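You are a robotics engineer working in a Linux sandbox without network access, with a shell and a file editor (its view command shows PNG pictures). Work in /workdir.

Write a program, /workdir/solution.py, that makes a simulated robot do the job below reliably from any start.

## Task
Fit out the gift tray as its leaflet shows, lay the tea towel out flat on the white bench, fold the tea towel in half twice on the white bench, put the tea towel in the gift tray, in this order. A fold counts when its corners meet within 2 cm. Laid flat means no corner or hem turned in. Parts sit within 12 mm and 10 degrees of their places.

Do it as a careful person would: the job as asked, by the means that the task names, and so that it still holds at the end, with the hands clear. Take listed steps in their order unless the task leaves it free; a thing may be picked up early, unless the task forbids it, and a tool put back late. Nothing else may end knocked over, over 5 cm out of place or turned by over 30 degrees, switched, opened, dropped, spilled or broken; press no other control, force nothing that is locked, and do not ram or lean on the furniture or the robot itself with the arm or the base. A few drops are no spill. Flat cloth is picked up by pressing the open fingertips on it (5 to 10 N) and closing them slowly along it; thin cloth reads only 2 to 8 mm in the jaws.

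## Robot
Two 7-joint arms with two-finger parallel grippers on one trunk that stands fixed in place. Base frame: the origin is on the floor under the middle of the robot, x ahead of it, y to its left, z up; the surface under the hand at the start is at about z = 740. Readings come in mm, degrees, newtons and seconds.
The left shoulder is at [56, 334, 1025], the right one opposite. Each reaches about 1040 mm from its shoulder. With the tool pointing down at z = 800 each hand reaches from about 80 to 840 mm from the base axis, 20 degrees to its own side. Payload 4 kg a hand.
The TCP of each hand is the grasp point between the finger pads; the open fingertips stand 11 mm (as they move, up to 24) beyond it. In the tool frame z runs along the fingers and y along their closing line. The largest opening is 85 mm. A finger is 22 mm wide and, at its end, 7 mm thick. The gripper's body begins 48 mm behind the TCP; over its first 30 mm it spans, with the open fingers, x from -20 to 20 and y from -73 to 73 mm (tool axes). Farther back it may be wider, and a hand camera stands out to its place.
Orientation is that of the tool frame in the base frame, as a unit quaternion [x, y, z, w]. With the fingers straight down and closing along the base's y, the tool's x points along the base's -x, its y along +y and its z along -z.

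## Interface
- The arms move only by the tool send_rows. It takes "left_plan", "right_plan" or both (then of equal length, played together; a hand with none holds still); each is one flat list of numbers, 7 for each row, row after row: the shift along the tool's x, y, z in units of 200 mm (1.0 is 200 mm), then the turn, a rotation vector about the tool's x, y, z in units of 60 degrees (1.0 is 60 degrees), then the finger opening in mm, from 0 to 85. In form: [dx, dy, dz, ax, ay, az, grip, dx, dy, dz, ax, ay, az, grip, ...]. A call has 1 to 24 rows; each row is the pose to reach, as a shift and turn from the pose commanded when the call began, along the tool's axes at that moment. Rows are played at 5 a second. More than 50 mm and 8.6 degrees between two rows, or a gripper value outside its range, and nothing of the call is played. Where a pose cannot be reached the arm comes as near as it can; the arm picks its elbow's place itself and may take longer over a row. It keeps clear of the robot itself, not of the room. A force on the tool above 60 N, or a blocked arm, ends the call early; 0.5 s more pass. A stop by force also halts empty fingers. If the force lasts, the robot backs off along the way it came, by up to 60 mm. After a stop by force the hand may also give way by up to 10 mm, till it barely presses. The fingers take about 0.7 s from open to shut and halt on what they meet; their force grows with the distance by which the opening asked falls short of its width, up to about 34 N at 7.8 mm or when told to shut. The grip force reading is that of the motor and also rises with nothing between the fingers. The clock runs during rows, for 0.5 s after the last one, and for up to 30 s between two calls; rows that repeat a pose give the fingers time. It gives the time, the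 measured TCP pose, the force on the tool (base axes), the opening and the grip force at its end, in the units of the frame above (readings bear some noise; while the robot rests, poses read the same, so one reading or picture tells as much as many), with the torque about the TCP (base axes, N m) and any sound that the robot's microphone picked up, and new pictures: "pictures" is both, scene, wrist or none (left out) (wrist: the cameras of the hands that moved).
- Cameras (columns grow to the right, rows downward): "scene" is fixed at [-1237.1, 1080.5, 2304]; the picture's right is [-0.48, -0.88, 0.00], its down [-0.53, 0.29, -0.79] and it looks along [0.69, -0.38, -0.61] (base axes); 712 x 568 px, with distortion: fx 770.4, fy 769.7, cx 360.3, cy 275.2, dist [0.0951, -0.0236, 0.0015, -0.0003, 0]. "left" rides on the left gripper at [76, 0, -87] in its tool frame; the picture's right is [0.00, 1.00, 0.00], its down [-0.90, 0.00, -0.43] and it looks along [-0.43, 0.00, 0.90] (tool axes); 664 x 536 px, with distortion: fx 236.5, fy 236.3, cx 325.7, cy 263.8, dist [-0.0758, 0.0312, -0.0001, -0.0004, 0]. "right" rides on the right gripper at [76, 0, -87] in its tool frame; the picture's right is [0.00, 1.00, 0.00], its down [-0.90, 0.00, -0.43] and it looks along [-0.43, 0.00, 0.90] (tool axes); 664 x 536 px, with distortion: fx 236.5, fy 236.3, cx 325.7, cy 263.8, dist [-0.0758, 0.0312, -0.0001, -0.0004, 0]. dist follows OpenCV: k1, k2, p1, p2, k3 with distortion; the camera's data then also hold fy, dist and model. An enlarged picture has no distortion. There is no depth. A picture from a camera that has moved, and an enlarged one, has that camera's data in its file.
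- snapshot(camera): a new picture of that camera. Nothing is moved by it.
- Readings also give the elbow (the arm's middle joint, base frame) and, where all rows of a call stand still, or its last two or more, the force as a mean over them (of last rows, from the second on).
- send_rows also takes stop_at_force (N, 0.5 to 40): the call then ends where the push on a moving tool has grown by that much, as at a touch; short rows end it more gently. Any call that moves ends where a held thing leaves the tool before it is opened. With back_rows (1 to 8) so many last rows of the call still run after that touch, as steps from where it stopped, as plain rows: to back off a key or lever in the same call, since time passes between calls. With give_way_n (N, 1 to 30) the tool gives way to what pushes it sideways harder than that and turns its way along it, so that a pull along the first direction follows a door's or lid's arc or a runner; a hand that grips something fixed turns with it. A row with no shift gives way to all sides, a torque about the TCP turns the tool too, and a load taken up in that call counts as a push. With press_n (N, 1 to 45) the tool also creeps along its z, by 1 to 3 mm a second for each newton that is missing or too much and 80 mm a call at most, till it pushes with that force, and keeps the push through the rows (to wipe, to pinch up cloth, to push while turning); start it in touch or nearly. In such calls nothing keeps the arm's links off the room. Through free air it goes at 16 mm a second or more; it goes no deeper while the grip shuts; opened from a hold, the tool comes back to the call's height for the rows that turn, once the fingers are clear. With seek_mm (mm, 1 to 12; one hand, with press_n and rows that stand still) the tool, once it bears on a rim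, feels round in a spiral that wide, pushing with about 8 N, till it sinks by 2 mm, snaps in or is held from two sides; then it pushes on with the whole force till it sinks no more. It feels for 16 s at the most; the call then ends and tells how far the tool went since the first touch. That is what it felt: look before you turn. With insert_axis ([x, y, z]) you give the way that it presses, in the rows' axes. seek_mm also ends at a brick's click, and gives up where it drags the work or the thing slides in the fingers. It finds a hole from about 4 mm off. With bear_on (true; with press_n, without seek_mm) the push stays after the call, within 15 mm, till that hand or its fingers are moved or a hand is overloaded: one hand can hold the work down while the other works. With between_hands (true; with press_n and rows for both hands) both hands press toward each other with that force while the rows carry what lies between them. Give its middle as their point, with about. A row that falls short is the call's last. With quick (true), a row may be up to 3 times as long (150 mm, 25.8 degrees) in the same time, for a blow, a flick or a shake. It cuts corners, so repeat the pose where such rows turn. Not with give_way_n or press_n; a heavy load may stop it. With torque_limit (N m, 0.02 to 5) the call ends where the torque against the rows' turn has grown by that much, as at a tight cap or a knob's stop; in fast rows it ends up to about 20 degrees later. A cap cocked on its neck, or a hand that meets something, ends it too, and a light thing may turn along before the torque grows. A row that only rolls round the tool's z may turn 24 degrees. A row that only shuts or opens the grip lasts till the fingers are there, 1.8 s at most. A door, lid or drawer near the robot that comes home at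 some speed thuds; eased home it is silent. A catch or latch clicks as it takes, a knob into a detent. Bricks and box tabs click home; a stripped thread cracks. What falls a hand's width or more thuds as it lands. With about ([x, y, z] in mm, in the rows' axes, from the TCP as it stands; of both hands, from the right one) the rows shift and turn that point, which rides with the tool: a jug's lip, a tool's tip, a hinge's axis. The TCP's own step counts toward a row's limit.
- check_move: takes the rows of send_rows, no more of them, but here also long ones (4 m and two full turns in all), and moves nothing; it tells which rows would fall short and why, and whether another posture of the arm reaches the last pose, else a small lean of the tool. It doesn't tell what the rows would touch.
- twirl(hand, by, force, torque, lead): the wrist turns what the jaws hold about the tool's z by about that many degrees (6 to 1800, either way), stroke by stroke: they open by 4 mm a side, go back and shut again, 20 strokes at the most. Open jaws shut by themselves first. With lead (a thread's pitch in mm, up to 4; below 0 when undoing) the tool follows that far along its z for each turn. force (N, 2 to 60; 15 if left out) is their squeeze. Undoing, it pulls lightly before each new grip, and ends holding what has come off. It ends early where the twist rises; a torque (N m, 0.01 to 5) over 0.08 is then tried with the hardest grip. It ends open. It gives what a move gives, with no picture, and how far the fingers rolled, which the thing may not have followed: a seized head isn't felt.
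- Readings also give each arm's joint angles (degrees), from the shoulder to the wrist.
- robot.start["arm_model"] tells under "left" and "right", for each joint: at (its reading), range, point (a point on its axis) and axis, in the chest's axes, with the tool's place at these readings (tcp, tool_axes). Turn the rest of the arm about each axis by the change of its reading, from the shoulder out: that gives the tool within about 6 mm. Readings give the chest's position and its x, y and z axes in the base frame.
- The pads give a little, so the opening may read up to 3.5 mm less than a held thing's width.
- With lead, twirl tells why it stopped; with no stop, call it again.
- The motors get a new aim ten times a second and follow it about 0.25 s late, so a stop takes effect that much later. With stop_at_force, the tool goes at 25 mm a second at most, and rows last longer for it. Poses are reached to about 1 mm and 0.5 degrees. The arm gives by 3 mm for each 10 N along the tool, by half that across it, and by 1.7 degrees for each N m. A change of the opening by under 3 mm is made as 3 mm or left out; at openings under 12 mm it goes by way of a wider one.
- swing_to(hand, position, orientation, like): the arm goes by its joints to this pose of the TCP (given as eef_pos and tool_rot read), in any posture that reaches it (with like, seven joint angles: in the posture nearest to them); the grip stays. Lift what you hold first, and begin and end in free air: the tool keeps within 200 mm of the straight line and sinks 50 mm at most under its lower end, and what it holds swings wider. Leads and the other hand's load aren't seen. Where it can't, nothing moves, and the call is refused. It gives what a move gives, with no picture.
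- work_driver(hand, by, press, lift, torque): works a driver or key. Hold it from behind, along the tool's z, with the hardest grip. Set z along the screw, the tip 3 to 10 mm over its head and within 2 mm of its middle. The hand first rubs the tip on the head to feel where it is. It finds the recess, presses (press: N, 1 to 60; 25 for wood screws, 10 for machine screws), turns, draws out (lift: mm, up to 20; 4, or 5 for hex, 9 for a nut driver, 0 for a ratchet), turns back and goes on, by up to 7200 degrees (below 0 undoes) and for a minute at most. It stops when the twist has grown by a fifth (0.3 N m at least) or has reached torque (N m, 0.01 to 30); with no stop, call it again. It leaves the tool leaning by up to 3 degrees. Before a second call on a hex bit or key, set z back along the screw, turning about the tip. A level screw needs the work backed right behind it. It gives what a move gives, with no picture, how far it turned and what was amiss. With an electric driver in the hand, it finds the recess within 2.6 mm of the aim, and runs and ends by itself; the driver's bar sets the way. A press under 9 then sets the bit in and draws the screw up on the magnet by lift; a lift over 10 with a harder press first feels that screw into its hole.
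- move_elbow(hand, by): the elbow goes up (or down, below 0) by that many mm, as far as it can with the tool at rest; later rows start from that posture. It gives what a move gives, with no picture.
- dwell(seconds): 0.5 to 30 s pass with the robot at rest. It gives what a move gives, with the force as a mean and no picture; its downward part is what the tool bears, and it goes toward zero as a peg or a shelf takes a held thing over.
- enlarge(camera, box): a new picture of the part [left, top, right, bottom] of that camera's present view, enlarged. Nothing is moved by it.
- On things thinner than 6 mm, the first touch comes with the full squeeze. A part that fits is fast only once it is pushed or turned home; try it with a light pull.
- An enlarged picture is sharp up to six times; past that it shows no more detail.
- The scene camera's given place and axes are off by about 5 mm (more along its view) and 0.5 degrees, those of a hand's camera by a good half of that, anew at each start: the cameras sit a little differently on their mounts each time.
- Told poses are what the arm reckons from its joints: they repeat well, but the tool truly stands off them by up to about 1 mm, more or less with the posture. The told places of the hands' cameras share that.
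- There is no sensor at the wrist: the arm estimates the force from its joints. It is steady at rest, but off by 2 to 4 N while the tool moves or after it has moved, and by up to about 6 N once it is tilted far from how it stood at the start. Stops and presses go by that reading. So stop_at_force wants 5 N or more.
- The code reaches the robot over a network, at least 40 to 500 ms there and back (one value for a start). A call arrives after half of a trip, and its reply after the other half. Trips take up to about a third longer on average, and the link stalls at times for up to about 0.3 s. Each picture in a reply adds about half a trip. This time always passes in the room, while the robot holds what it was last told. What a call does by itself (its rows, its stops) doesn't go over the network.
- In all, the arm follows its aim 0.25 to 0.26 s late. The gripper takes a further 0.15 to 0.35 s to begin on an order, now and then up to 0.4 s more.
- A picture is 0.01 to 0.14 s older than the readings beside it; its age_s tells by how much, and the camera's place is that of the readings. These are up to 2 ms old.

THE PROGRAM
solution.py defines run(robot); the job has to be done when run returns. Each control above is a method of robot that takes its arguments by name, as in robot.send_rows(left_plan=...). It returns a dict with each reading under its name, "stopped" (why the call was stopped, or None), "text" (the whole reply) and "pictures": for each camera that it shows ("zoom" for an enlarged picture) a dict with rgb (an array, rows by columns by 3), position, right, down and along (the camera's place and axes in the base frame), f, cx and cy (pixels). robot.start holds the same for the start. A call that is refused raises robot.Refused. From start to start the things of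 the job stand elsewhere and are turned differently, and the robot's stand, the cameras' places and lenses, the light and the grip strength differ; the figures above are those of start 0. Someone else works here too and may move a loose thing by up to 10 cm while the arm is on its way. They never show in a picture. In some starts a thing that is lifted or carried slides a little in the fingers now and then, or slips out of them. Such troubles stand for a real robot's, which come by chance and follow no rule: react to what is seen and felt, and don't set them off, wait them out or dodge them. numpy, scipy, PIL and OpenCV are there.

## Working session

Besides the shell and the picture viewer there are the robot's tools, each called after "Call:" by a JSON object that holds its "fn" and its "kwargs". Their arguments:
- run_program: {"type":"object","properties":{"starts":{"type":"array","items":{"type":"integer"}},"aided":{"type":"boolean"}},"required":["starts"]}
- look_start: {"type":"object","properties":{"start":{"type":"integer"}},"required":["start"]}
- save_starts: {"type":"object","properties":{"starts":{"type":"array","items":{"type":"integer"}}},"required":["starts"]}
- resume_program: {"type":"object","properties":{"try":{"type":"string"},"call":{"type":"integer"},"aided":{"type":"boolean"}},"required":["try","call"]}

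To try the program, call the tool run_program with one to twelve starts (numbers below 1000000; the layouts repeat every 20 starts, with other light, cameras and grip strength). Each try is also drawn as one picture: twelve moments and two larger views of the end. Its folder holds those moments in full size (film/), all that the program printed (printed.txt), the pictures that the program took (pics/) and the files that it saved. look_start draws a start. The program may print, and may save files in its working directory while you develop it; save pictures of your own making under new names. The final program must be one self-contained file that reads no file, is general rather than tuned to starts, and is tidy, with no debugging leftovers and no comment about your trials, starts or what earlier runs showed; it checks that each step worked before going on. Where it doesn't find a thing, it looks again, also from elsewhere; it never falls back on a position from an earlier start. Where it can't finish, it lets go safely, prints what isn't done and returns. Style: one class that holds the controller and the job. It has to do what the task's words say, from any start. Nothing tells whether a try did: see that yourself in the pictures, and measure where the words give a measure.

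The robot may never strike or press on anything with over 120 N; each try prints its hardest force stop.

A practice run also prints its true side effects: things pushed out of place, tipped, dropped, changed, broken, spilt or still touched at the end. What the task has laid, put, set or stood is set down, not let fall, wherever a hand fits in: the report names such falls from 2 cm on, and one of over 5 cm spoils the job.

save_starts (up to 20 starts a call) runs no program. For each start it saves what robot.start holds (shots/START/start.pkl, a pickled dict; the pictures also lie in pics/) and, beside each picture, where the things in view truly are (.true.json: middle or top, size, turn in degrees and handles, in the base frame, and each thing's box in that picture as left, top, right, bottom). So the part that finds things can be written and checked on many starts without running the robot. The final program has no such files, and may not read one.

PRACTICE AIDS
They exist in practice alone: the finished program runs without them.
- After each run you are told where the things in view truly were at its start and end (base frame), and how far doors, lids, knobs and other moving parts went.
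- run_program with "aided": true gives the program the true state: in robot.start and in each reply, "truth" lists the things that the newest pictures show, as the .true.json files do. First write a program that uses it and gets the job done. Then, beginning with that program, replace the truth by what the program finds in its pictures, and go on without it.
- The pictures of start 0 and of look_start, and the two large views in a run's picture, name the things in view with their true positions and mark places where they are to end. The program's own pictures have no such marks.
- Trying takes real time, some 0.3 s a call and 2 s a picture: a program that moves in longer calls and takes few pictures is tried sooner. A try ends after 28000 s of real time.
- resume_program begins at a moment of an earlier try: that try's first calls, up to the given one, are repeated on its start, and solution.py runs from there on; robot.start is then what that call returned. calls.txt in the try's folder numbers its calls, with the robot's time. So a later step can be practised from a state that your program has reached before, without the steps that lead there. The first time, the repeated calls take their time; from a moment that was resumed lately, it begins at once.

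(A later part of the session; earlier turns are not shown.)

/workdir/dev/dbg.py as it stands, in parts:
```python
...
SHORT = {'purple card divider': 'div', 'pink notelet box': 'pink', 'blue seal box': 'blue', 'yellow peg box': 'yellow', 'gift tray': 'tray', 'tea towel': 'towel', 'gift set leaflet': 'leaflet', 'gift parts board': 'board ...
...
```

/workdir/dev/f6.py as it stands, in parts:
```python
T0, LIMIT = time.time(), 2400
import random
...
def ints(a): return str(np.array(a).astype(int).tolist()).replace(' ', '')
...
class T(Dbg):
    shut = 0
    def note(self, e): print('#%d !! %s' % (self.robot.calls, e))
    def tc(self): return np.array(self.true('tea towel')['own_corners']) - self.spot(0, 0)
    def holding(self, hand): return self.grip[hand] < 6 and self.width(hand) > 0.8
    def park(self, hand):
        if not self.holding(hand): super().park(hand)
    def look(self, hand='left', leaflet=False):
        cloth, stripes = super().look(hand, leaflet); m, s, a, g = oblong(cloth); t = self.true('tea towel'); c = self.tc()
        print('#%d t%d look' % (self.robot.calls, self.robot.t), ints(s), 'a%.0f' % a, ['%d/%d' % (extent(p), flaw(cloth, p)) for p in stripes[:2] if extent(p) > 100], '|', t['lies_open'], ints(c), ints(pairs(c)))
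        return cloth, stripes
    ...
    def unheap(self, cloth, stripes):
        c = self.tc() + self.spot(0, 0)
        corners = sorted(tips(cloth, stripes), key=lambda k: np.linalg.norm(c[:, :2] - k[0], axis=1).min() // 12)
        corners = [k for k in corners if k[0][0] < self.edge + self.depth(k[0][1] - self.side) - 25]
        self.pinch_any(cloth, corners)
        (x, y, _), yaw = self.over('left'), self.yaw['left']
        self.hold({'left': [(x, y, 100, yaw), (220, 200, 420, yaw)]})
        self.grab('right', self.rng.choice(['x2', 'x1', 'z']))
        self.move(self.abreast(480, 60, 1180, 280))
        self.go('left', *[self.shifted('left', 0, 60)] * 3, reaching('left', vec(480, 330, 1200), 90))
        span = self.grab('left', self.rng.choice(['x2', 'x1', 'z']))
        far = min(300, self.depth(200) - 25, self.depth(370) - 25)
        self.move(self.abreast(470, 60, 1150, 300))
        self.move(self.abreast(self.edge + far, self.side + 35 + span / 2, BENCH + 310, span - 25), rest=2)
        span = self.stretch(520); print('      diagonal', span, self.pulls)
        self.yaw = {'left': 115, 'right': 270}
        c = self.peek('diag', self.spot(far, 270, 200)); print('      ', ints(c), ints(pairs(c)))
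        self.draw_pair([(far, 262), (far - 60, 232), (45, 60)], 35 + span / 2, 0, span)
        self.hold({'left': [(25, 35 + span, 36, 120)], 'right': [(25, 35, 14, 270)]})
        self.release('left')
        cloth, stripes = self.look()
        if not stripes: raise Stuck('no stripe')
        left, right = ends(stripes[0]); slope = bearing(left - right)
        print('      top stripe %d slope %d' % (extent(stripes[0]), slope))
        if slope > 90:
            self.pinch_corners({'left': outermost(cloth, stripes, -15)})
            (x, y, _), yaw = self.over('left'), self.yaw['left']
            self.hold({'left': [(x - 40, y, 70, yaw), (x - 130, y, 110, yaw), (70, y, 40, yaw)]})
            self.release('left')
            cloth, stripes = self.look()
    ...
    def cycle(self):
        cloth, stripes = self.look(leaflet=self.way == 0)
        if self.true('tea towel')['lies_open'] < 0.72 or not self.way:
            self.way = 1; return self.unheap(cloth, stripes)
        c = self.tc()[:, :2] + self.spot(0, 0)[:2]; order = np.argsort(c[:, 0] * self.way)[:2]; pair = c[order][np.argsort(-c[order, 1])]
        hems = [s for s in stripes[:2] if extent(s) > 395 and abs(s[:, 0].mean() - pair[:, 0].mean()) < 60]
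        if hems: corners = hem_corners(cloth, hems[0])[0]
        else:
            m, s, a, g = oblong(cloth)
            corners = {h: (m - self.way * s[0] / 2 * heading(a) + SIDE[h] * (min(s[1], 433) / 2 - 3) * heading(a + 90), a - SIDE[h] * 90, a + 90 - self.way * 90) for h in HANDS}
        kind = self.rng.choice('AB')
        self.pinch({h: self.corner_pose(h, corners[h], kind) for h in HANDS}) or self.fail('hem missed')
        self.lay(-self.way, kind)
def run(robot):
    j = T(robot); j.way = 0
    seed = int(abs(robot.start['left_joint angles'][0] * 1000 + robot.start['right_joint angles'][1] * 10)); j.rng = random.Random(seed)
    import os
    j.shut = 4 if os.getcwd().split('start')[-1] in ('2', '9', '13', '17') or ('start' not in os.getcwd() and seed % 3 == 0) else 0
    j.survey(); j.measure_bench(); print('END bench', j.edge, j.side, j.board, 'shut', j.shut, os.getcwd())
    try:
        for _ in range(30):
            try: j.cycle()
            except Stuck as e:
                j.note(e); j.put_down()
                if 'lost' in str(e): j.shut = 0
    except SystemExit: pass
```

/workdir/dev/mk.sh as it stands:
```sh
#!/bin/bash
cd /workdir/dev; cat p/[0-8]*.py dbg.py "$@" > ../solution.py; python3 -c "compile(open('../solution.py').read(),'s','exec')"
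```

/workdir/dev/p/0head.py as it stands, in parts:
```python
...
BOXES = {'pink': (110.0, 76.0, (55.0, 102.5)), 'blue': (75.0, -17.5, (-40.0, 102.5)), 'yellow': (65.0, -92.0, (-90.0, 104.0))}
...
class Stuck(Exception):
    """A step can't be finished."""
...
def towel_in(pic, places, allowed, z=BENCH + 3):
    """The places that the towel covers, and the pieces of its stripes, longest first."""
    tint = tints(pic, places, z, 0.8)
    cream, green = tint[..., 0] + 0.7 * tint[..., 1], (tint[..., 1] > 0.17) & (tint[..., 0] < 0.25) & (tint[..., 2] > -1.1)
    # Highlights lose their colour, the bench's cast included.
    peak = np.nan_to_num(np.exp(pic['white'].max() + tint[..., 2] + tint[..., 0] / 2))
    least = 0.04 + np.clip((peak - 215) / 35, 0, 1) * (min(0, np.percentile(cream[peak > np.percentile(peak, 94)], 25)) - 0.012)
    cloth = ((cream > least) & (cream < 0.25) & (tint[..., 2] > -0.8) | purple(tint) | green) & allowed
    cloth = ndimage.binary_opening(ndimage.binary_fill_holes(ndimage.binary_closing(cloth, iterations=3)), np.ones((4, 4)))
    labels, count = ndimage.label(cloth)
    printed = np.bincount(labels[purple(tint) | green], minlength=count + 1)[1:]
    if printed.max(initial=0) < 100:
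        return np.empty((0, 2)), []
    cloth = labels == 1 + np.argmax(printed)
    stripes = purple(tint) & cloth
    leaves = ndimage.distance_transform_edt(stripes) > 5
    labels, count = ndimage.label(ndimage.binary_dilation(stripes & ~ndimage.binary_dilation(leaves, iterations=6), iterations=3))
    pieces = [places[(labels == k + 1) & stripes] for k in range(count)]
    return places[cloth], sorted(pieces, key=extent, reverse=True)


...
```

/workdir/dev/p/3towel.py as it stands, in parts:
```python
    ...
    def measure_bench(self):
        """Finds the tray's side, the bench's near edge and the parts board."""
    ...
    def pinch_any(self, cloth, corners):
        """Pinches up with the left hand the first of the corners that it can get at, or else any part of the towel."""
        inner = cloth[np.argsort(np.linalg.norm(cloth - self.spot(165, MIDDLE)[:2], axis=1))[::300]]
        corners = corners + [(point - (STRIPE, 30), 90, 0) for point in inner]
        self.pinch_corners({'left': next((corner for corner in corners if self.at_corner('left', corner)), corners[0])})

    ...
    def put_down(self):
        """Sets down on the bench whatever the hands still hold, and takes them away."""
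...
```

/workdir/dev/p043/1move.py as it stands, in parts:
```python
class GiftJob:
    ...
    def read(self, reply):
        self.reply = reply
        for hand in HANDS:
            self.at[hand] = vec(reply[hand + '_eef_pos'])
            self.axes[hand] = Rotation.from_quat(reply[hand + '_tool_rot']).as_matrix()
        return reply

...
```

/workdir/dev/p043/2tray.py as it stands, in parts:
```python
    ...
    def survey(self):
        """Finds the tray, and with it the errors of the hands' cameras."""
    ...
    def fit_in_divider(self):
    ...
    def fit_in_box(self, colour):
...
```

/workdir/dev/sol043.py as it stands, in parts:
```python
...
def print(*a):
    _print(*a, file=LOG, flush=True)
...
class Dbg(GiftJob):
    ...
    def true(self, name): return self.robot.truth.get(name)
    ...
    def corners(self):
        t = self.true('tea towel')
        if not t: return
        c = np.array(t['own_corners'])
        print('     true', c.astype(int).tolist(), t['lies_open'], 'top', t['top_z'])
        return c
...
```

```bash
cd /workdir/dev; cat p/1move.py p/2tray.py; cat caps.py; cat lk.py; ls ../runs/047_start0 | head -30; for k in 1 2 3 6 8 9 13 14 17 18 19; do sed -n '/^END/,$p' ../runs/047_start$k/log.txt | head -3; done
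```

```text
class GiftJob:
    """Controls the two arms and does the job."""

    def __init__(self, robot):
        self.robot = robot
        self.at, self.axes, self.white, self.yaw = {}, {}, {}, {}
        self.read(robot.start)
        self.grip = {hand: min(85.0, self.width(hand)) for hand in HANDS}
        self.fix = {hand: np.zeros(6) for hand in HANDS}
        self.tray, self.skew = None, 0.0
        self.edge = self.side = self.board = self.foot = None

    # Moving

    def read(self, reply):
        self.reply = reply
        for hand in HANDS:
            self.at[hand] = vec(reply[hand + '_eef_pos'])
            self.axes[hand] = Rotation.from_quat(reply[hand + '_tool_rot']).as_matrix()
        return reply

    def tip(self, hand):
        return self.at[hand] + TIP * self.axes[hand][:, 2]

    def width(self, hand):
        return self.reply[hand + '_grip_width']

    def shifted(self, hand, shift, grip=None):
        return self.at[hand] + shift, self.axes[hand], self.grip[hand] if grip is None else grip

    def play(self, paths, **options):
        """Sends rows of (position, axes, opening) for each hand; tells whether all of them were played."""
        count = max(len(path) for path in paths.values())
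        paths = {hand: list(path) + [path[-1]] * (count - len(path)) for hand, path in paths.items()}
        for first in range(0, count, 24):
            plans = {}
            for hand, path in paths.items():
                rows, back = [], self.axes[hand].T
                for at, axes, grip in path[first:first + 24]:
                    turn = Rotation.from_matrix(back @ axes).as_rotvec(degrees=True)
                    rows += [*(back @ (at - self.at[hand]) / 200), *(turn / 60), grip]
                    self.grip[hand] = grip
                plans[hand + '_plan'] = [float(value) for value in rows]
            if self.read(self.robot.send_rows(pictures='none', **plans, **options))['stopped']:
                return False
            last = min(first + 23, count - 1)
            if 'press_n' not in options and any(np.linalg.norm(self.at[h] - paths[h][last][0]) > 12 for h in paths):
                return False
        return True

    def move(self, ways, step=42.0, rest=0, **options):
        """Moves the hands together along straight lines through their (position, axes[, opening]) waypoints."""
        highest = SHOULDER['right'][2] + posture('right', self.at['right'], self.axes['right'])[1][2]
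        if 'right' in ways and self.reply['right_elbow'][2] < highest - 45:
            self.read(self.robot.move_elbow(hand='right', by=float(highest - self.reply['right_elbow'][2])))
        paths = {hand: [] for hand in ways}
        now = {hand: self.shifted(hand, 0) for hand in ways}
        for k in range(max(len(way) for way in ways.values())):
            goal = {hand: (*way[min(k, len(way) - 1)], now[hand][2])[:3] for hand, way in ways.items()}
            turns = {hand: turn_between(hand, now[hand], goal[hand]) for hand in ways}
            count = 1 + int(max(max(np.linalg.norm(goal[hand][0] - now[hand][0]) / step,
                                    (abs(yaw) + np.linalg.norm(tilt)) / 7.5) for hand, (yaw, tilt) in turns.items()))
            for hand, (yaw, tilt) in turns.items():
                at, axes, _ = now[hand]
                paths[hand] += [(at + s * (goal[hand][0] - at), turned(s * yaw * UP) @ axes @ turned(s * tilt), goal[hand][2])
                                for s in np.linspace(0, 1, count + 1)[1:]]
            now = goal
        return self.play({hand: path + path[-1:] * rest for hand, path in paths.items()}, **options)

    def go(self, hand, *waypoints, **options):
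        return self.move({hand: waypoints}, **options)

    def swing(self, hand, at, axes):
        """Goes to a pose by the joints, into the posture with the elbow up."""
        like = vec(SIDE[hand] * -bearing(at - SHOULDER[hand]), 20, 0, 90, 0, 70, SIDE[hand] * -twist(hand, at, axes))
        if hand == 'left':
            like += (-25, 5, -40, 10, 15, 0, -15)
        try:
            self.read(self.robot.swing_to(hand=hand, position=at.tolist(), like=like.tolist(),
                                          orientation=Rotation.from_matrix(axes).as_quat().tolist()))
        except self.robot.Refused:
            return self.go(hand, (at, axes))
        return np.linalg.norm(self.at[hand] - at) < 8

    def let_go(self, hand, opening):
        self.go(hand, *[self.shifted(hand, 0, opening)] * 2, self.shifted(hand, 80 * UP))

    # Looking

    def picture(self, hand, box=None):
        reply = self.robot.enlarge(camera=hand, box=list(box)) if box else self.robot.snapshot(camera=hand)
        pic = corrected(reply['pictures']['zoom' if box else hand], self.fix[hand])
        if hand not in self.white:
            self.white[hand] = bench_colour(pic)
        return dict(pic, white=self.white[hand])

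    def view(self, place, z, yaw=180, box=None, hand='left'):
        """Takes a picture with that hand's camera above place, and puts right an arm that has got into a twist."""
        at, axes = camera_pose(place, z, yaw)
        goal = reaching(hand, at + TIP * axes[:, 2], yaw, pivot=vec(place, BENCH))
        rise = max(0, min(z - 110, 890) - self.tip(hand)[2])
        arrived = self.go(hand, self.shifted(hand, UP * rise), (*goal, 85), rest=1)
        joints = self.reply[hand + '_joint angles']
        if z > 1000 and not (arrived and abs(joints[0]) < 110 and joints[1] > 5 and -100 < joints[2] < 25 + 45 * (hand == 'right')):
            self.swing(hand, *goal)
        return self.picture(hand, box)

    # The tray and its parts

    def in_tray(self, x, y, z):
        return vec(self.tray + x * heading(self.skew) + y * heading(self.skew + 90), z)

    def survey(self):
        """Finds the tray, and with it the errors of the hands' cameras."""
        self.move({hand: [self.shifted(hand, vec(min(0, 430 - self.at[hand][0]), 0, max(0, 1080 - self.at[hand][2])))]
                   for hand in HANDS})
        self.swing('right', *PARKED['right'])
        self.swing('left', *camera_pose((480, 150), 1200, 180))
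        self.search_tray()
        self.park('left')
        self.view(self.tray + (60, 0), 1130, hand='right')
        for hand in ('right', 'left'):
            views = [self.view(self.tray - 35 * heading(yaw), 1075, yaw, VIEW, hand) for yaw in (270, 180, 90)]
            fix, centre, angle, count = calibrate(views, self.tray, self.skew)
            if count > 45:
                self.fix[hand], self.tray, self.skew = fix, centre, angle
            if hand == 'right':
                self.park(hand)

    def park(self, hand):
        here = self.tip(hand)
        self.go(hand, self.shifted(hand, UP * max(0, 900 - here[2])), (*PARKED[hand], 85))

    def search_tray(self):
        for place in ((480, 60), (520, -120), (450, 300)):
            pic, places = self.view(place, 1200), raster((450, place[1] - 50), (300, 450), 4)
            contrast, centre, angle = best_rectangle(beige(tints(pic, places, RIM - 4, 0.6)), places,
                                                     (TRAY + 6, TRAY + 6), range(-40, 45, 5), 24, 2)
            if contrast > 0.5:
                self.tray, self.skew = centre, angle
                return
        raise Stuck("the gift tray wasn't found")

    def rim_seen(self, pic):
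        """Measures the tray anew; tells whether it is in the picture."""
        centre, angle, points = fit_rim(pic, self.tray, self.skew, False)
        seen = np.bincount(points[:, 2].astype(int) % 2, minlength=2).min() > 2
        if seen:
            self.tray, self.skew = centre, angle
        return seen

    def view_tray(self):
        for yaw in (180, 150, 210):
            pic = self.view(self.in_tray(30, 40, 0)[:2], 1075, yaw + self.skew, VIEW)
            if self.rim_seen(pic):
                return pic
            self.search_tray()
        raise Stuck("the gift tray's rim can't be measured")

    def overviews(self):
        """Wide pictures of the bench, the parts' side first, each with the places in it that a hand can get at."""
        for dx, dy in ((90, 680), (40, 250), (10, 560), (40, 800), (60, 0)):
            place = self.tray + (dx, dy)
            places = raster((self.tray[0] + 50, place[1]), (270, 390), 3)
            yield self.view(place, 1200), places, self.clear_of_leaflet(places)

    def clear_of_leaflet(self, places):
        x, y = np.moveaxis(places - self.tray, -1, 0)
        return (x < 90) | (y > 640) | (np.maximum(np.abs(x), np.abs(y)) < TRAY / 2 + 10)

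    def carry(self, z, x, y):
        """Lifts the left hand's load to z and takes it over that place of the tray; tells whether it is still held."""
        here, goal = self.tip('left'), self.in_tray(x, y, z)
        way = [self.shifted('left', UP * 25), self.shifted('left', UP * (z - here[2]))]
        if here[1] > goal[1] + 300:
            way.append(pose((max(goal[0], 420), here[1] - 100, z), 180 + self.skew))
            way.append(pose((max(goal[0], 420), goal[1] + 200, z), 180 + self.skew))
        return self.go('left', *way, pose(goal, 180 + self.skew), rest=1) and self.width('left') > 1

    def find_divider(self):
        for pic, places, allowed in self.overviews():
            contrast, centre, angle = best_rectangle(purple(tints(pic, places, PART_TOP - 7, 0.6)) & allowed, places, (255, 8),
                                                     range(-90, 90, 3), 10, 10)
            for _ in range(2 * (contrast > 0.45)):
                pic = self.view(centre - 35 * heading(180 + angle), 1075, 180 + angle, VIEW)
                guess, (centre, angle, length) = centre, fit_divider(pic, centre, angle)
                if abs(length - DIVIDER) < 10 and np.linalg.norm(centre - guess) < 15:
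                    return centre, wrapped(angle, 0, 180)
        raise Stuck("the divider wasn't found standing")

    def take(self, top, axes, depth, opening, thickness):
        """Grips the thing whose top has that middle; tells whether it is in the fingers."""
        grasp = top + (depth - TIP) * axes[:, 2]
        self.go('left', (grasp - 45 * axes[:, 2], axes, opening), rest=2)
        if self.go('left', (grasp, axes), step=15, rest=1, stop_at_force=12):
            self.play({'left': [self.shifted('left', 0, max(0, thickness - 10))] * 3})
            if abs(self.width('left') - thickness) < 2.5:
                return True
        self.let_go('left', opening)
        return False

    def divider_seated(self):
        slot = self.in_tray(0, SLOT, 0)[:2]
        centre, angle, length = fit_divider(self.view_tray(), slot, self.skew)
        return length > 230 and abs((centre - slot) @ heading(self.skew + 90)) < 6 and abs(angle - self.skew) < 3

    def seat_divider(self, offset):
        """Presses the divider, held that far from its middle, down lightly and jiggles it into its slots."""
        yaw = 180 + self.skew
        middle, k = self.in_tray(offset, SLOT, 800), np.arange(10)
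        self.go('left', pose(middle, yaw), rest=2)
        self.play({'left': [self.shifted('left', 0)] * 6}, press_n=6)
        for size in (1, 1.7, 2.4, 3, 3, 4, 5, 6):
            if self.tip('left')[2] < 775 or self.width('left') < 1:
                break
            k += 10
            waves = size * np.sin(2 * np.pi * k[:, None] / (10, 6, 14))
            self.play({'left': [(vec(middle[:2] + wave[:2], self.at['left'][2]), downward(yaw + 0.3 * wave[2]), 0)
                                for wave in waves]}, press_n=6)
        self.play({'left': [self.shifted('left', 0)] * 4}, press_n=10)

    def fit_in_divider(self):
        for offset in (0, 45, -45, 20, 75, -75):
            centre, angle = self.find_divider()
            if not self.take(vec(centre + offset * heading(angle), PART_TOP), downward(180 + angle), 17, 13, 3):
                continue
            if self.carry(850, offset, SLOT):
                self.rim_seen(self.picture('left', WIDE))
                self.seat_divider(offset)
            self.let_go('left', 16)
            if self.divider_seated():
                return
        raise Stuck("the divider isn't in its slots")

    def measure_box(self, colour, centre, angle):
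        """Looks closely at a box: the middle and the axes of its lid, or None."""
        best = (0.0, None)
        for turn in (0, 25, -25):
            yaw = wrapped(angle + turn, 180, 180)
            pic = self.view(centre + turn * heading(yaw + 90), 960, yaw, CLOSE)
            places = raster(centre, 130, 2)
            contrast, centre, angle = spot_box(pic, colour, places, PART_TOP, self.clear_of_leaflet(places))
            if contrast < 0.3 and turn:
                break
            middle, axes, share = fit_lid(pic, centre, angle, (BOXES[colour][0], BOX_WIDTH), PART_TOP)
            if contrast > 0.3 and share > best[0] and axes[2, 2] > 0.75:
                best = (share, (middle, axes))
            if best[0] > 0.75:
                break
        return best[1]

    def find_box(self, colour):
        for pic, places, allowed in self.overviews():
            contrast, centre, angle = spot_box(pic, colour, places, PART_TOP, allowed)
            lid = contrast > 0.22 and self.measure_box(colour, centre, angle)
            if lid:
                return lid
        raise Stuck(f"the {colour} box wasn't found")

    def box_seated(self, colour):
        """Looks whether the box is at its place, and feels with a light press whether it is all the way down."""
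        pic = self.view_tray()
        goal = self.in_tray(BOXES[colour][1], BOX_ROW, PART_TOP)
        contrast, centre, angle = spot_box(pic, colour, raster(goal[:2], 90, 2), PART_TOP)
        if contrast < 0.2 or np.linalg.norm(centre - goal[:2]) > 11:
            return False
        self.go('left', (*pose(goal + 40 * UP, 180 + self.skew), 0), rest=2)
        self.go('left', pose(goal + UP, 180 + self.skew), step=12, stop_at_force=12)
        return self.tip('left')[2] < PART_TOP + 4

    def lower_box(self, colour):
        """Lowers the held box where the bay has most room for it and slides it to its place."""
        _, place, entry = BOXES[colour]
        yaw = 180 + self.skew
        for dx, dy in ((0, 0), (-4, -1), (4, -1), (0, -3), (-8, 0), (8, 0)):
            self.go('left', pose(self.in_tray(entry[0] + dx, entry[1] + dy, 828), yaw), rest=1)
            if self.go('left', pose(self.in_tray(entry[0] + dx, entry[1] + dy, 788), yaw), step=12, stop_at_force=12):
                return self.go('left', pose(self.in_tray(entry[0] + dx, BOX_ROW, 788), yaw),
                               pose(self.in_tray(place, BOX_ROW, 788), yaw), step=10)
            self.go('left', self.shifted('left', UP * (830 - self.tip('left')[2])))
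        self.go('left', pose(self.in_tray(0, -40, 830), yaw))
        self.go('left', pose(self.in_tray(0, -40, 774), yaw), step=12, stop_at_force=12)

    def fit_in_box(self, colour):
        for _ in range(6):
            middle, lid = self.find_box(colour)
            yaw = wrapped(bearing(lid[:, 0]), 180, 180)
            lean = np.degrees(np.arcsin(-lid[:2, 2] @ heading(yaw)))
            beside_divider = np.linalg.norm((middle - self.in_tray(0, BOX_ROW, 0))[:2] / (150, 30)) < 1
            if beside_divider and middle[2] < PART_TOP + 5:
                return self.box_seated(colour)
            depth = min(13, middle[2] - PART_TOP) if beside_divider else 13
            roll = np.degrees(np.arcsin(lid[:2, 2] @ heading(yaw + 90)))
            if not self.take(middle, downward(yaw, lean * (abs(lean) > 3.5), roll * (abs(roll) > 10)), depth, 62, BOX_WIDTH):
                continue
            if self.carry(855, *BOXES[colour][2]):
                self.rim_seen(self.picture('left', WIDE))
                self.lower_box(colour)
            self.let_go('left', 56)
            if self.box_seated(colour):
                return True
        return False
import pickle, glob, cv2, numpy as np
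def cap(f):
    d = pickle.load(open(f, 'rb')); p = d['pic']
    p['rgb'] = cv2.imdecode(p['rgb'], cv2.IMREAD_COLOR)
    d['file'] = f
    return d
def caps(pattern): return [cap(f) for f in sorted(glob.glob('/workdir/runs/' + pattern))]
def sheet(ims, cols, w, out='/workdir/v/m.png', labels=None):
    h = int(max(w * im.shape[0] / im.shape[1] for im in ims)); tiles = []
    for i, im in enumerate(ims):
        if im.dtype != np.uint8: im = np.clip(im, 0, 255).astype(np.uint8)
        if im.ndim == 2: im = np.dstack([im] * 3)
        t = np.zeros((h, w, 3), np.uint8); r = cv2.resize(im[..., ::-1], (w, int(w * im.shape[0] / im.shape[1])), interpolation=cv2.INTER_AREA); t[:r.shape[0]] = r
        if labels: cv2.putText(t, str(labels[i]), (3, 13), 0, 0.45, (0, 0, 255), 1)
        tiles.append(t)
    while len(tiles) % cols: tiles.append(tiles[0] * 0)
    cv2.imwrite(out, np.vstack([np.hstack(tiles[i:i + cols]) for i in range(0, len(tiles), cols)]))
def name(d): return d['file'].split('/')[-2].replace('_start', 's') + '/' + d['file'].split('/')[-1][3:-4]
exec(open('/workdir/dev/p/0head.py').read())
np.set_printoptions(precision=1,suppress=True,linewidth=250)
def pic_of(d):
    h=d['args']['camera']
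    q=corrected(d['pic'],d['job']['fix'][h])
    return dict(q,white=d['job']['white'][h] if h in d['job']['white'] else bench_colour(q))
def ortho(q,P,z):
    uv=project(q,lift(P,z)).astype(np.float32); return cv2.remap(q['rgb'],uv[...,0],uv[...,1],1)
import sys
from caps import *
ims=[];lab=[]
D=sum([caps(p+'/cap*look*') for p in sys.argv[1].split(',')],[])
if len(sys.argv)>2: D=eval('D'+sys.argv[2]) if sys.argv[2][0]=='[' else [d for d in D if d['call'] in eval(sys.argv[2])]
cols=int(sys.argv[3]) if len(sys.argv)>3 else 5
for d in D:
    q=pic_of(d); j=d['job']; P=raster((j["edge"]+210,j["side"]+300),(210,298),1.5)
    cl,st=towel_in(q,P,P[...,0]<j["edge"]+np.polyval(j["foot"] if j["foot"][1]!=290 else (0,400),np.clip(P[...,1]-j["side"],20,370))+4); im=ortho(q,P,743).copy()
    def px(p): return tuple(int(v) for v in np.round((p-P[0,0])/1.5)[::-1])
    if len(cl):
        m=np.zeros(P.shape[:2],bool); m[tuple(np.round((cl-P[0,0])/1.5).astype(int).T)]=1; im[m&~ndimage.binary_erosion(m)]=(255,0,0)
    for c in d['truth']['tea towel']['own_corners']: cv2.circle(im,px(vec(c[:2])),4,(0,120,255),1)
    fc=tips(cl,st) if len(cl) else []; fc=[c for c in fc if c[0][0]<j['edge']+370]
    for i,c in enumerate(fc[:4]):
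        cv2.line(im,px(c[0]),px(c[0]+36*heading(c[1])),(0,200,0) if i==0 else (255,160,0),2); cv2.line(im,px(c[0]),px(c[0]+18*heading(c[2])),(0,200,0) if i==0 else (255,160,0),2)
    ims.append(im[::-1,::-1]); lab.append(name(d)[3:].split('/')[0]+' #%d '%d['call']+' '.join('%d'%flaw(cl,p) for p in st[:2] if extent(p)>380))
sheet(ims[:30],cols,1600//cols,labels=lab)
calls.txt
cap001_searchtray.pkl
cap002_survey.pkl
cap003_survey.pkl
cap004_survey.pkl
cap005_survey.pkl
cap006_survey.pkl
cap007_survey.pkl
cap008_survey.pkl
cap009_viewtray.pkl
cap010_measurebench.pkl
cap011_look.pkl
cap012_look.pkl
cap013_look.pkl
cap014_look.pkl
cap015_look.pkl
cap016_look.pkl
cap017_look.pkl
cap018_look.pkl
cap019_look.pkl
cap020_look.pkl
cap021_look.pkl
cap022_look.pkl
cap023_look.pkl
cap024_look.pkl
cap025_look.pkl
cap026_look.pkl
cap027_look.pkl
cap028_look.pkl
cap029_look.pkl
END bench 182.6843928148554 5.546864438151715 486.0 shut 0 /workdir/runs/047_start1
#28 t75 look [285,37] a0 [] | 0.26 [[248,310,1],[173,187,1],[394,195,24],[309,341,1]] [144,170,68,222,187,205]
#28 !! out of reach
END bench 182.40464949172588 106.09431481743843 466.0 shut 4 /workdir/runs/047_start2
#28 t62 look [286,33] a-3 [] | 0.27 [[178,325,1],[101,197,1],[331,216,1],[222,360,1]] [149,180,56,230,187,203]
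#28 !! out of reach
END bench 183.19348932916682 154.79855041872813 474.0 shut 0 /workdir/runs/047_start3
#28 t65 look [286,34] a0 [] | 0.27 [[277,356,1],[172,262,1],[407,235,14],[329,391,16]] [140,174,64,236,178,203]
#28 !! out of reach
END bench 181.0998963914634 7.010104971318313 486.0 shut 0 /workdir/runs/047_start6
#28 t67 look [169,36] a1 [] | 0.24 [[277,332,1],[182,225,1],[397,184,17],[334,353,1]] [143,181,60,219,191,198]
#28 !! out of reach
END bench 232.29376440084047 6.070545923537992 472.0 shut 0 /workdir/runs/047_start8
#28 t65 look [279,37] a5 [] | 0.29 [[231,348,1],[138,247,1],[354,207,10],[305,384,1]] [137,183,82,219,187,216]
#28 !! out of reach
END bench 182.487142885653 156.28521609205754 466.0 shut 4 /workdir/runs/047_start9
#28 t66 look [285,34] a-2 [] | 0.31 [[188,307,1],[117,187,1],[363,172,1],[277,354,5]] [139,201,100,246,221,231]
#28 !! out of reach
END bench 232.057530922161 6.0366832849111915 470.0 shut 4 /workdir/runs/047_start13
#28 t68 look [285,35] a-5 [] | 0.3 [[227,351,1],[147,238,1],[383,229,1],[309,402,2]] [138,188,96,236,198,230]
#28 !! out of reach
END bench 181.85269185783665 5.4799236771241056 496.0 shut 0 /workdir/runs/047_start14
#28 t68 look [273,39] a1 [] | 0.3 [[256,336,1],[183,216,1],[413,222,12],[326,374,1]] [140,175,79,230,194,213]
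#28 !! out of reach
END bench 231.79540165241343 6.57661239741401 486.0 shut 4 /workdir/runs/047_start17
#28 t65 look [280,35] a1 [] | 0.27 [[186,254,1],[119,123,1],[338,149,2],[240,309,5]] [147,187,77,220,184,221]
#28 !! out of reach
END bench 183.54491908154182 5.759790726033685 476.0 shut 0 /workdir/runs/047_start18
#28 t64 look [242,39] a8 [] | 0.27 [[186,338,1],[92,224,1],[310,189,1],[252,362,1]] [147,182,70,220,193,211]
#28 !! out of reach
END bench 182.27488948885542 105.29952943824225 473.99999999999994 shut 0 /workdir/runs/047_start19
#28 t65 look [283,35] a-4 [] | 0.27 [[180,325,1],[124,190,1],[358,215,1],[246,383,4]] [146,201,87,235,209,228]
#28 !! out of reach
```

```bash
cd /workdir; ls -l --time-style=full-iso runs/047_start0 | awk '{print $7, $9}' | sed -n '2,6p;$p'; python3 - <<'E'
import pickle,glob,os
for f in sorted(glob.glob('/workdir/runs/047_start0/cap*'))[::8]: print(f, os.path.getmtime(f))
E
tail -3 runs/047_start0/calls.txt; ls runs/047_start0 | tail; nproc; free -g; cat dev/fake.py dev/t24.py
```

```text
00:00:00.000000000 calls.txt
08:59:31.700428220 cap001_searchtray.pkl
08:59:39.957138305 cap002_survey.pkl
08:59:46.357937594 cap003_survey.pkl
08:59:51.629638144 cap004_survey.pkl
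08:59:04.047154501 solution.py
/workdir/runs/047_start0/cap001_searchtray.pkl 1798275571.7004282
/workdir/runs/047_start0/cap009_viewtray.pkl 1798275622.9065392
/workdir/runs/047_start0/cap017_look.pkl 1798275691.4988081
/workdir/runs/047_start0/cap025_look.pkl 1798275752.6677
/workdir/runs/047_start0/cap033_look.pkl 1798275816.3442159
173 293.7 s enlarge
174 296.2 s send_rows
175 297.9 s send_rows
cap037_look.pkl
cap038_look.pkl
cap039_look.pkl
cap040_look.pkl
film
film.png
log.txt
pics
printed.txt
solution.py
2
               total        used        free      shared  buff/cache   available
Mem:               3           0           3           0           0           3
Swap:              0           0           0
"""Ideal robot that follows rows; reports poses that the arm model finds hard."""
import sys,pickle,os,numpy as np
from caps import *
START=pickle.load(open('/workdir/shots/0/start.pkl','rb'))
class Fake:
    class Refused(Exception): pass
    def __init__(s):
        s.start=dict(START); s.r={k:v for k,v in START.items()}; s.r['stopped']=None; s.r['pictures']={}; s.r['t']=0; s.bad={}; s.truth=[]
        s.r['right_elbow']=[0,0,2000]; s.r['left_joint angles']=s.r['right_joint angles']=[0,20,0,0,0,0,0]
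    def where(s):
        f=sys._getframe(2); n=[]
        while f: n.append((f.f_code.co_name,f.f_lineno)); f=f.f_back
        n=[a for a in n if a[0] not in ('call','play','move','go','hold','traced','<module>','<listcomp>','<dictcomp>','draw_pair')]
        return '%s:%d'%n[0]
    def send_rows(s,**k):
        for h in HANDS:
            if h+'_plan' not in k: continue
            rows=np.reshape(k[h+'_plan'],(-1,7)); at=vec(s.r[h+'_eef_pos']); R=Rotation.from_quat(s.r[h+'_tool_rot']).as_matrix(); pa,pR=at,R; q=3 if k.get('quick') else 1
            assert len(rows)<=24
            for r in rows:
                a,A=at+R@r[:3]*200,R@turned(r[3:6]*60)
                assert np.linalg.norm(a-pa)<=50*q and np.degrees(Rotation.from_matrix(pR.T@A).magnitude())<=8.6*q and 0<=r[6]<=85,(s.where(),a-pa,r[6]); pa,pR=a,A
                v,tw=strain(h,a,A,704),twist(h,a,A)
                if v>15 or abs(tw)>150 or a[2]<745: key=(s.where(),h[0]); s.bad[key]=max(s.bad.get(key,(0,)),(int(v),int(tw),a.astype(int).tolist()))
            s.r[h+'_eef_pos'],s.r[h+'_tool_rot'],s.r[h+'_grip_width']=a,Rotation.from_matrix(A).as_quat(),max(r[6],2.5)
        s.r['t']+=len(rows)/5+0.8
        return dict(s.r)
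    def swing_to(s,hand,position,orientation,like=None): s.r[hand+'_eef_pos'],s.r[hand+'_tool_rot']=position,orientation; return dict(s.r)
    def dwell(s,seconds): s.r['t']+=seconds; return dict(s.r)
    def move_elbow(s,**k): return dict(s.r)
    def snapshot(s,camera): return dict(s.r,truth=[dict(t) for t in s.truth],pictures={})
    def enlarge(s,camera,box): return s.snapshot(camera)
def rect(j,c,size,a=0):
    g=raster((0,0),np.array(size)/2,2).reshape(-1,2); return j.spot(*c)[:2]+g[:,:1]*heading(a)+g[:,1:]*heading(a+90)
def flat(j,c,a=0,l=433): return rect(j,c,(313,l),a),[rect(j,np.array(c)+k*138.5*heading(a),(6,l),a) for k in (-1,1)]
LAYOUTS=((380,-130,340),(380,20,370),(430,-130,330),(430,-30,340),(480,-80,400),(480,20,345))
def load():
    os.chdir('/tmp'); G={}; exec(open('/workdir/solution.py').read(),G); G['print']=lambda *a:None; return G
from fake import *
import random
G=load()
for tx,ty,depth in LAYOUTS:
    r=Fake(); j=G['T'](r); j.rng=random.Random(tx+ty); j.way=0
    j.tray=vec(tx,ty); j.edge,j.side,j.board,j.foot=tx-199,ty+135,470,vec(0,depth)
    for h in HANDS: j.swing(h,*PARKED[h])
    def tr(c,o): r.truth=[dict(name='tea towel',centre=[0,0,0],own_corners=c,lies_open=o,top_z=0,tilt=0,yaw=0)]; j.robot.take(dict(truth=r.truth))
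    tr([[530,0,860],[500,0,1000],[560,0,1100],[530,0,1350]],0.3)
    q=[(rect(j,(200,260),(150,150)),[]),(rect(j,(160,300),(200,200),30),[rect(j,(150,300),(6,340),25)]),(rect(j,(160,300),(200,200),30),[])]+[flat(j,(165,240))]*6
    def look(hand='left',leaflet=False):
        j.park('right'); j.go('left',(*camera_pose(j.spot(235,225)[:2],1180,180),85)); return q.pop(0)
    j.look=look
    try:
        j.cycle(); t=r.r['t']
        tr([j.spot(x,y).tolist() for x in (9,322) for y in (24,457)],0.95)
        for _ in range(6): j.cycle()
    except G['Stuck'] as e: print('STUCK',e)
    print(tx,ty,depth,int(t),int(r.r['t']),*r.bad.items(),sep='\n    ')
```

```bash
cd /workdir/dev; cat f4.py; python3 - <<'E'
s=open('p/0head.py').read()
old="""    if printed.max(initial=0) < 100:
        return np.empty((0, 2)), []
    cloth = labels == 1 + np.argmax(printed)
"""
new="""    if printed.max(initial=0) < 100:
        return np.empty((0, 2)), []
    cloth = labels == 1 + np.argmax(np.bincount(labels.ravel())[1:] * (printed >= 100))
"""
assert old in s
open('p/0head.py','w').write(s.replace(old,new))
E
python3 lk.py 047_start0,047_start1,047_start2,047_start3,047_start6,047_start8,047_start9,047_start13,047_start14,047_start17,047_start18,047_start19 '(28,)' 4
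```

```text
T0, LIMIT = time.time(), 2700
trace('survey', 'take', 'divider_seated', 'fit_in_box', 'take_top_hem')
def pairs(c): return [int(np.linalg.norm(c[i] - c[j])) for i, j in ((0, 1), (3, 2), (0, 3), (1, 2), (0, 2), (1, 3))]
def ints(a): return str(np.array(a).astype(int).tolist()).replace(' ', '')
class T(Dbg):
    variant = 0
    def note(self, e): print('#%d !! %s' % (self.robot.calls, e))
    def tc(self): return np.array(self.true('tea towel')['own_corners']) - self.spot(0, 0)
    def look(self, hand='left', leaflet=False):
        foot = self.foot; cloth, stripes = super().look(hand, leaflet); m, s, a, g = oblong(cloth); t = self.true('tea towel'); c = self.tc()
        if np.abs(foot - self.foot).max() > 6: print('    foot', self.foot * (100, 1))
        if hand == 'right': print('#%d t%d lookR' % (self.robot.calls, self.robot.t), int(np.linalg.norm(cloth - self.tip('left')[:2], axis=1).max()))
        else: print('#%d t%d look' % (self.robot.calls, self.robot.t), ints(s), 'a%.0f' % a, ['%d/%d' % (extent(p), flaw(cloth, p)) for p in stripes[:2] if extent(p) > 100],
              '|', t['lies_open'], ints(c), ints(pairs(c)) if t['lies_open'] < 0.8 else '')
        return cloth, stripes
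    def pinch(self, poses):
        c = self.tc()[:, :2]; say = []
        for h, q in poses.items():
            if not q: say += [h[0], 'None']; continue
            p = (q[0] + TIP * q[1][:, 2] - self.spot(0, 0))[:2]; d = np.linalg.norm(c - p, axis=1)
            say += [h[0], ints(p), 'y%d l%d c%d:%d' % ((bearing(q[1][:, 1]) - 90) % 360, np.degrees(np.arccos(min(1, -q[1][2, 2]))), d.argmin(), d.min())]
        try: return super().pinch(poses)
        finally: print('#%d   pinch' % self.robot.calls, *say, 'w', [self.width(h) for h in poses])
    def stretch(self, b):
        a = self.apart(); r = super().stretch(b); print('      stretch %d -> %d' % (a, r), *(() if b > 450 else ('LAY x%d' % self.over('left')[0],))); return r
    def towel(self):
        self.measure_bench(); print('bench', self.edge, self.side, self.board, 'variant', self.variant)
        for _ in range(4):
            hems = self.spread(); print('FLAT')
            try:
                cloth = self.fold_once(hems); print('FOLD1')
                cloth = self.fold_again(cloth); print('FOLD2')
                self.stow(cloth); self.park('right'); self.view_tray(); print('STOWED', pairs(self.tc()), ints(self.tc() + self.spot(0, 0) - vec(self.tray, 744)))
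                return
            except Stuck as e:
                self.note(e); self.put_down()
def run(robot):
    j = T(robot)
    j.variant = int(robot.start['left_joint angles'][0] * 10 + robot.start['right_joint angles'][1] * 10) % 2
    try:
        j.survey()
        j.fit_in_divider()
        for c in BOXES: j.fit_in_box(c)
    except Stuck as e: print('STUCK', e)
    tr = j.true('gift tray')
    print('END t', j.robot.t, tr['yaw'], *[(SHORT[n], ints(np.array(j.true(n)['centre']) - tr['centre']), j.true(n)['tilt']) for n in list(SHORT)[:4]])
    try: j.towel()
    except Stuck as e: print('STUCK', e)
    except SystemExit: pass
```

View /workdir/v/m.png

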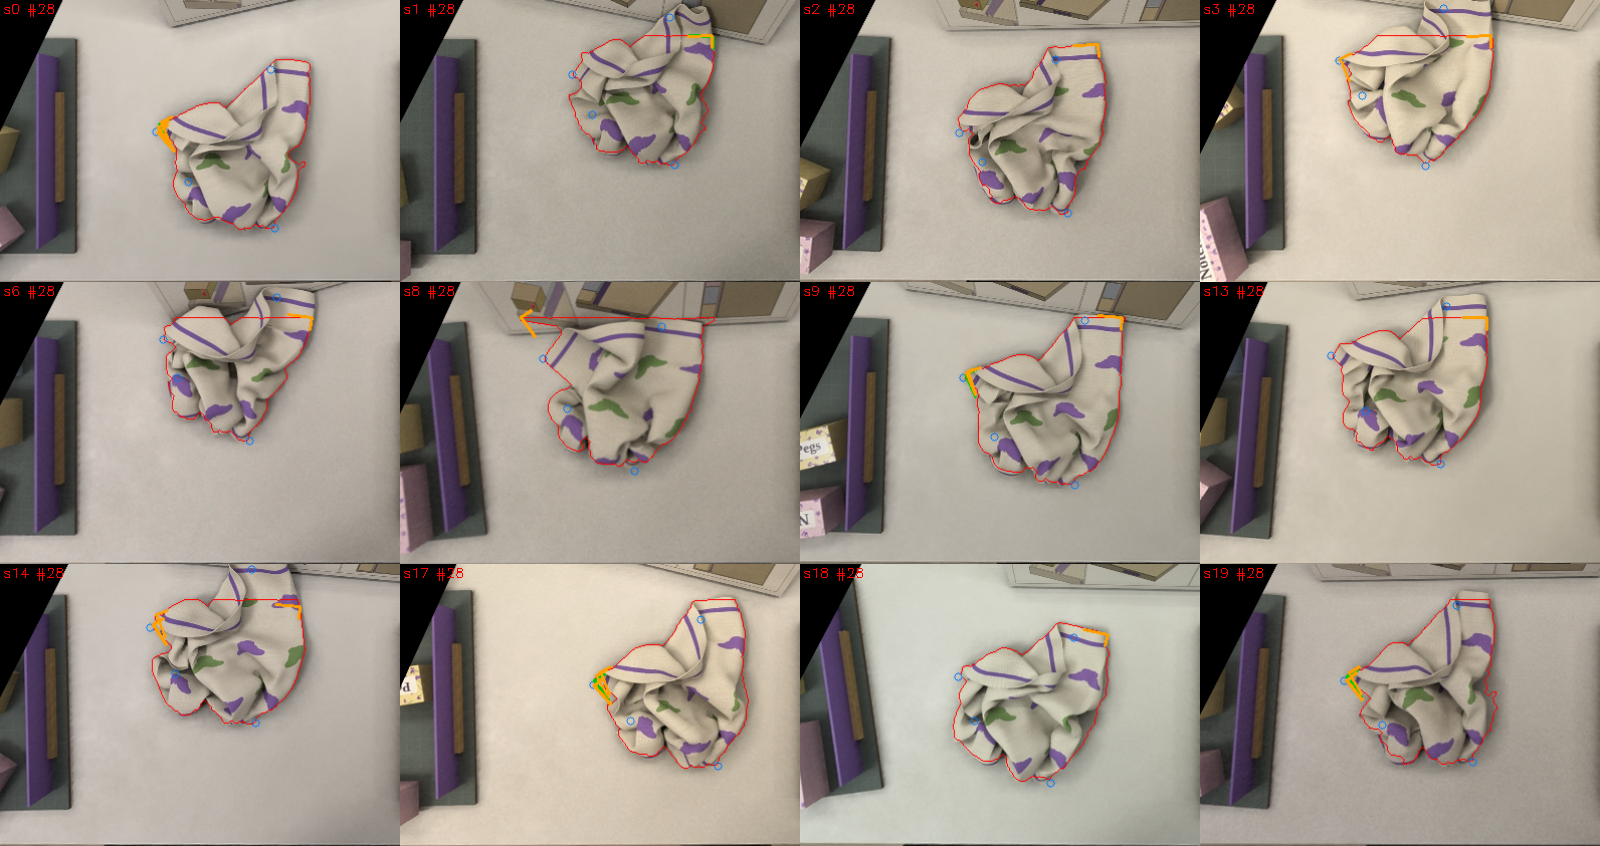

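```bash
cd /workdir/dev; python3 - <<'E'
s=open('f6.py').read()
s=s.replace("cloth, stripes = self.look(leaflet=self.way == 0)","self.looks += 1; cloth, stripes = self.look(leaflet=self.looks < 3)")
s=s.replace("    shut = 0\n","    shut = looks = 0\n",1)
s=s.replace("""        cloth, stripes = self.look()
        if not stripes: raise Stuck('no stripe')""","""        cloth, stripes = self.look(leaflet=True)
        if not stripes: raise Stuck('no stripe')""")
old=s[s.index("    j.survey(); j.measure_bench()"):]
new="""    try:
        j.survey(); j.fit_in_divider()
        for c in BOXES: j.fit_in_box(c)
    except Stuck as e: print('STUCK', e)
    tr = j.true('gift tray')
    print('END t', j.robot.t, tr['yaw'], *[(SHORT[n], ints(np.array(j.true(n)['centre']) - tr['centre']), j.true(n)['tilt']) for n in list(SHORT)[:4]])
    j.measure_bench(); print('bench', j.edge, j.side, j.board, 'shut', j.shut)
    fails = 0
    try:
        while fails < 4:
            try: j.cycle(); fails = 0
            except Stuck as e:
                j.note(e); j.put_down(); fails += 1
                if 'lost' in str(e): j.shut = 0
    except SystemExit: pass
"""
s=s.replace(old,new).replace("time.time(), 2400","time.time(), 2600")
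s=s.replace("        self.pinch_any(cloth, corners)\n","        corners.sort(key=lambda k: np.linalg.norm(c[3, :2] - k[0]) > 25)\n        self.pinch_any(cloth, corners)\n")
open('f6.py','w').write(s)
E
./mk.sh f6.py; python3 t24.py 2>&1 | tail -40
```

```text
    355
    (('look:12', 'l'), (32, -3, [321, 418, 1053]))
    (('pinch:1163', 'l'), (32, -1, [317, 422, 1042]))
    (('grab:1183', 'r'), (22, 21, [449, -257, 1013]))
    (('park:558', 'r'), (21, 40, [515, 195, 923]))
430
    -130
    330
    133
    366
    (('look:12', 'l'), (26, -30, [336, 361, 1011]))
    (('grab:1183', 'r'), (22, 21, [449, -257, 1013]))
    (('pinch:1163', 'l'), (15, 36, [349, 307, 1003]))
    (('lay:1266', 'l'), (18, 57, [269, 462, 769]))
    (('release:844', 'l'), (18, 57, [269, 462, 769]))
430
    -30
    340
    133
    352
    (('look:12', 'l'), (20, -24, [363, 395, 1052]))
    (('grab:1183', 'r'), (22, 21, [449, -257, 1013]))
    (('park:558', 'r'), (19, 46, [564, 145, 923]))
    (('pinch:1163', 'l'), (19, 15, [354, 395, 1015]))
480
    -80
    400
    133
    355
    (('grab:1183', 'r'), (22, 21, [449, -257, 1013]))
    (('park:558', 'r'), (25, 52, [615, 95, 923]))
480
    20
    345
    134
    359
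    (('grab:1183', 'r'), (22, 21, [449, -257, 1013]))
    (('lay:1266', 'r'), (17, 45, [588, 191, 769]))
    (('release:844', 'r'), (29, 45, [588, 191, 859]))
    (('park:558', 'r'), (41, 46, [615, 190, 922]))
```

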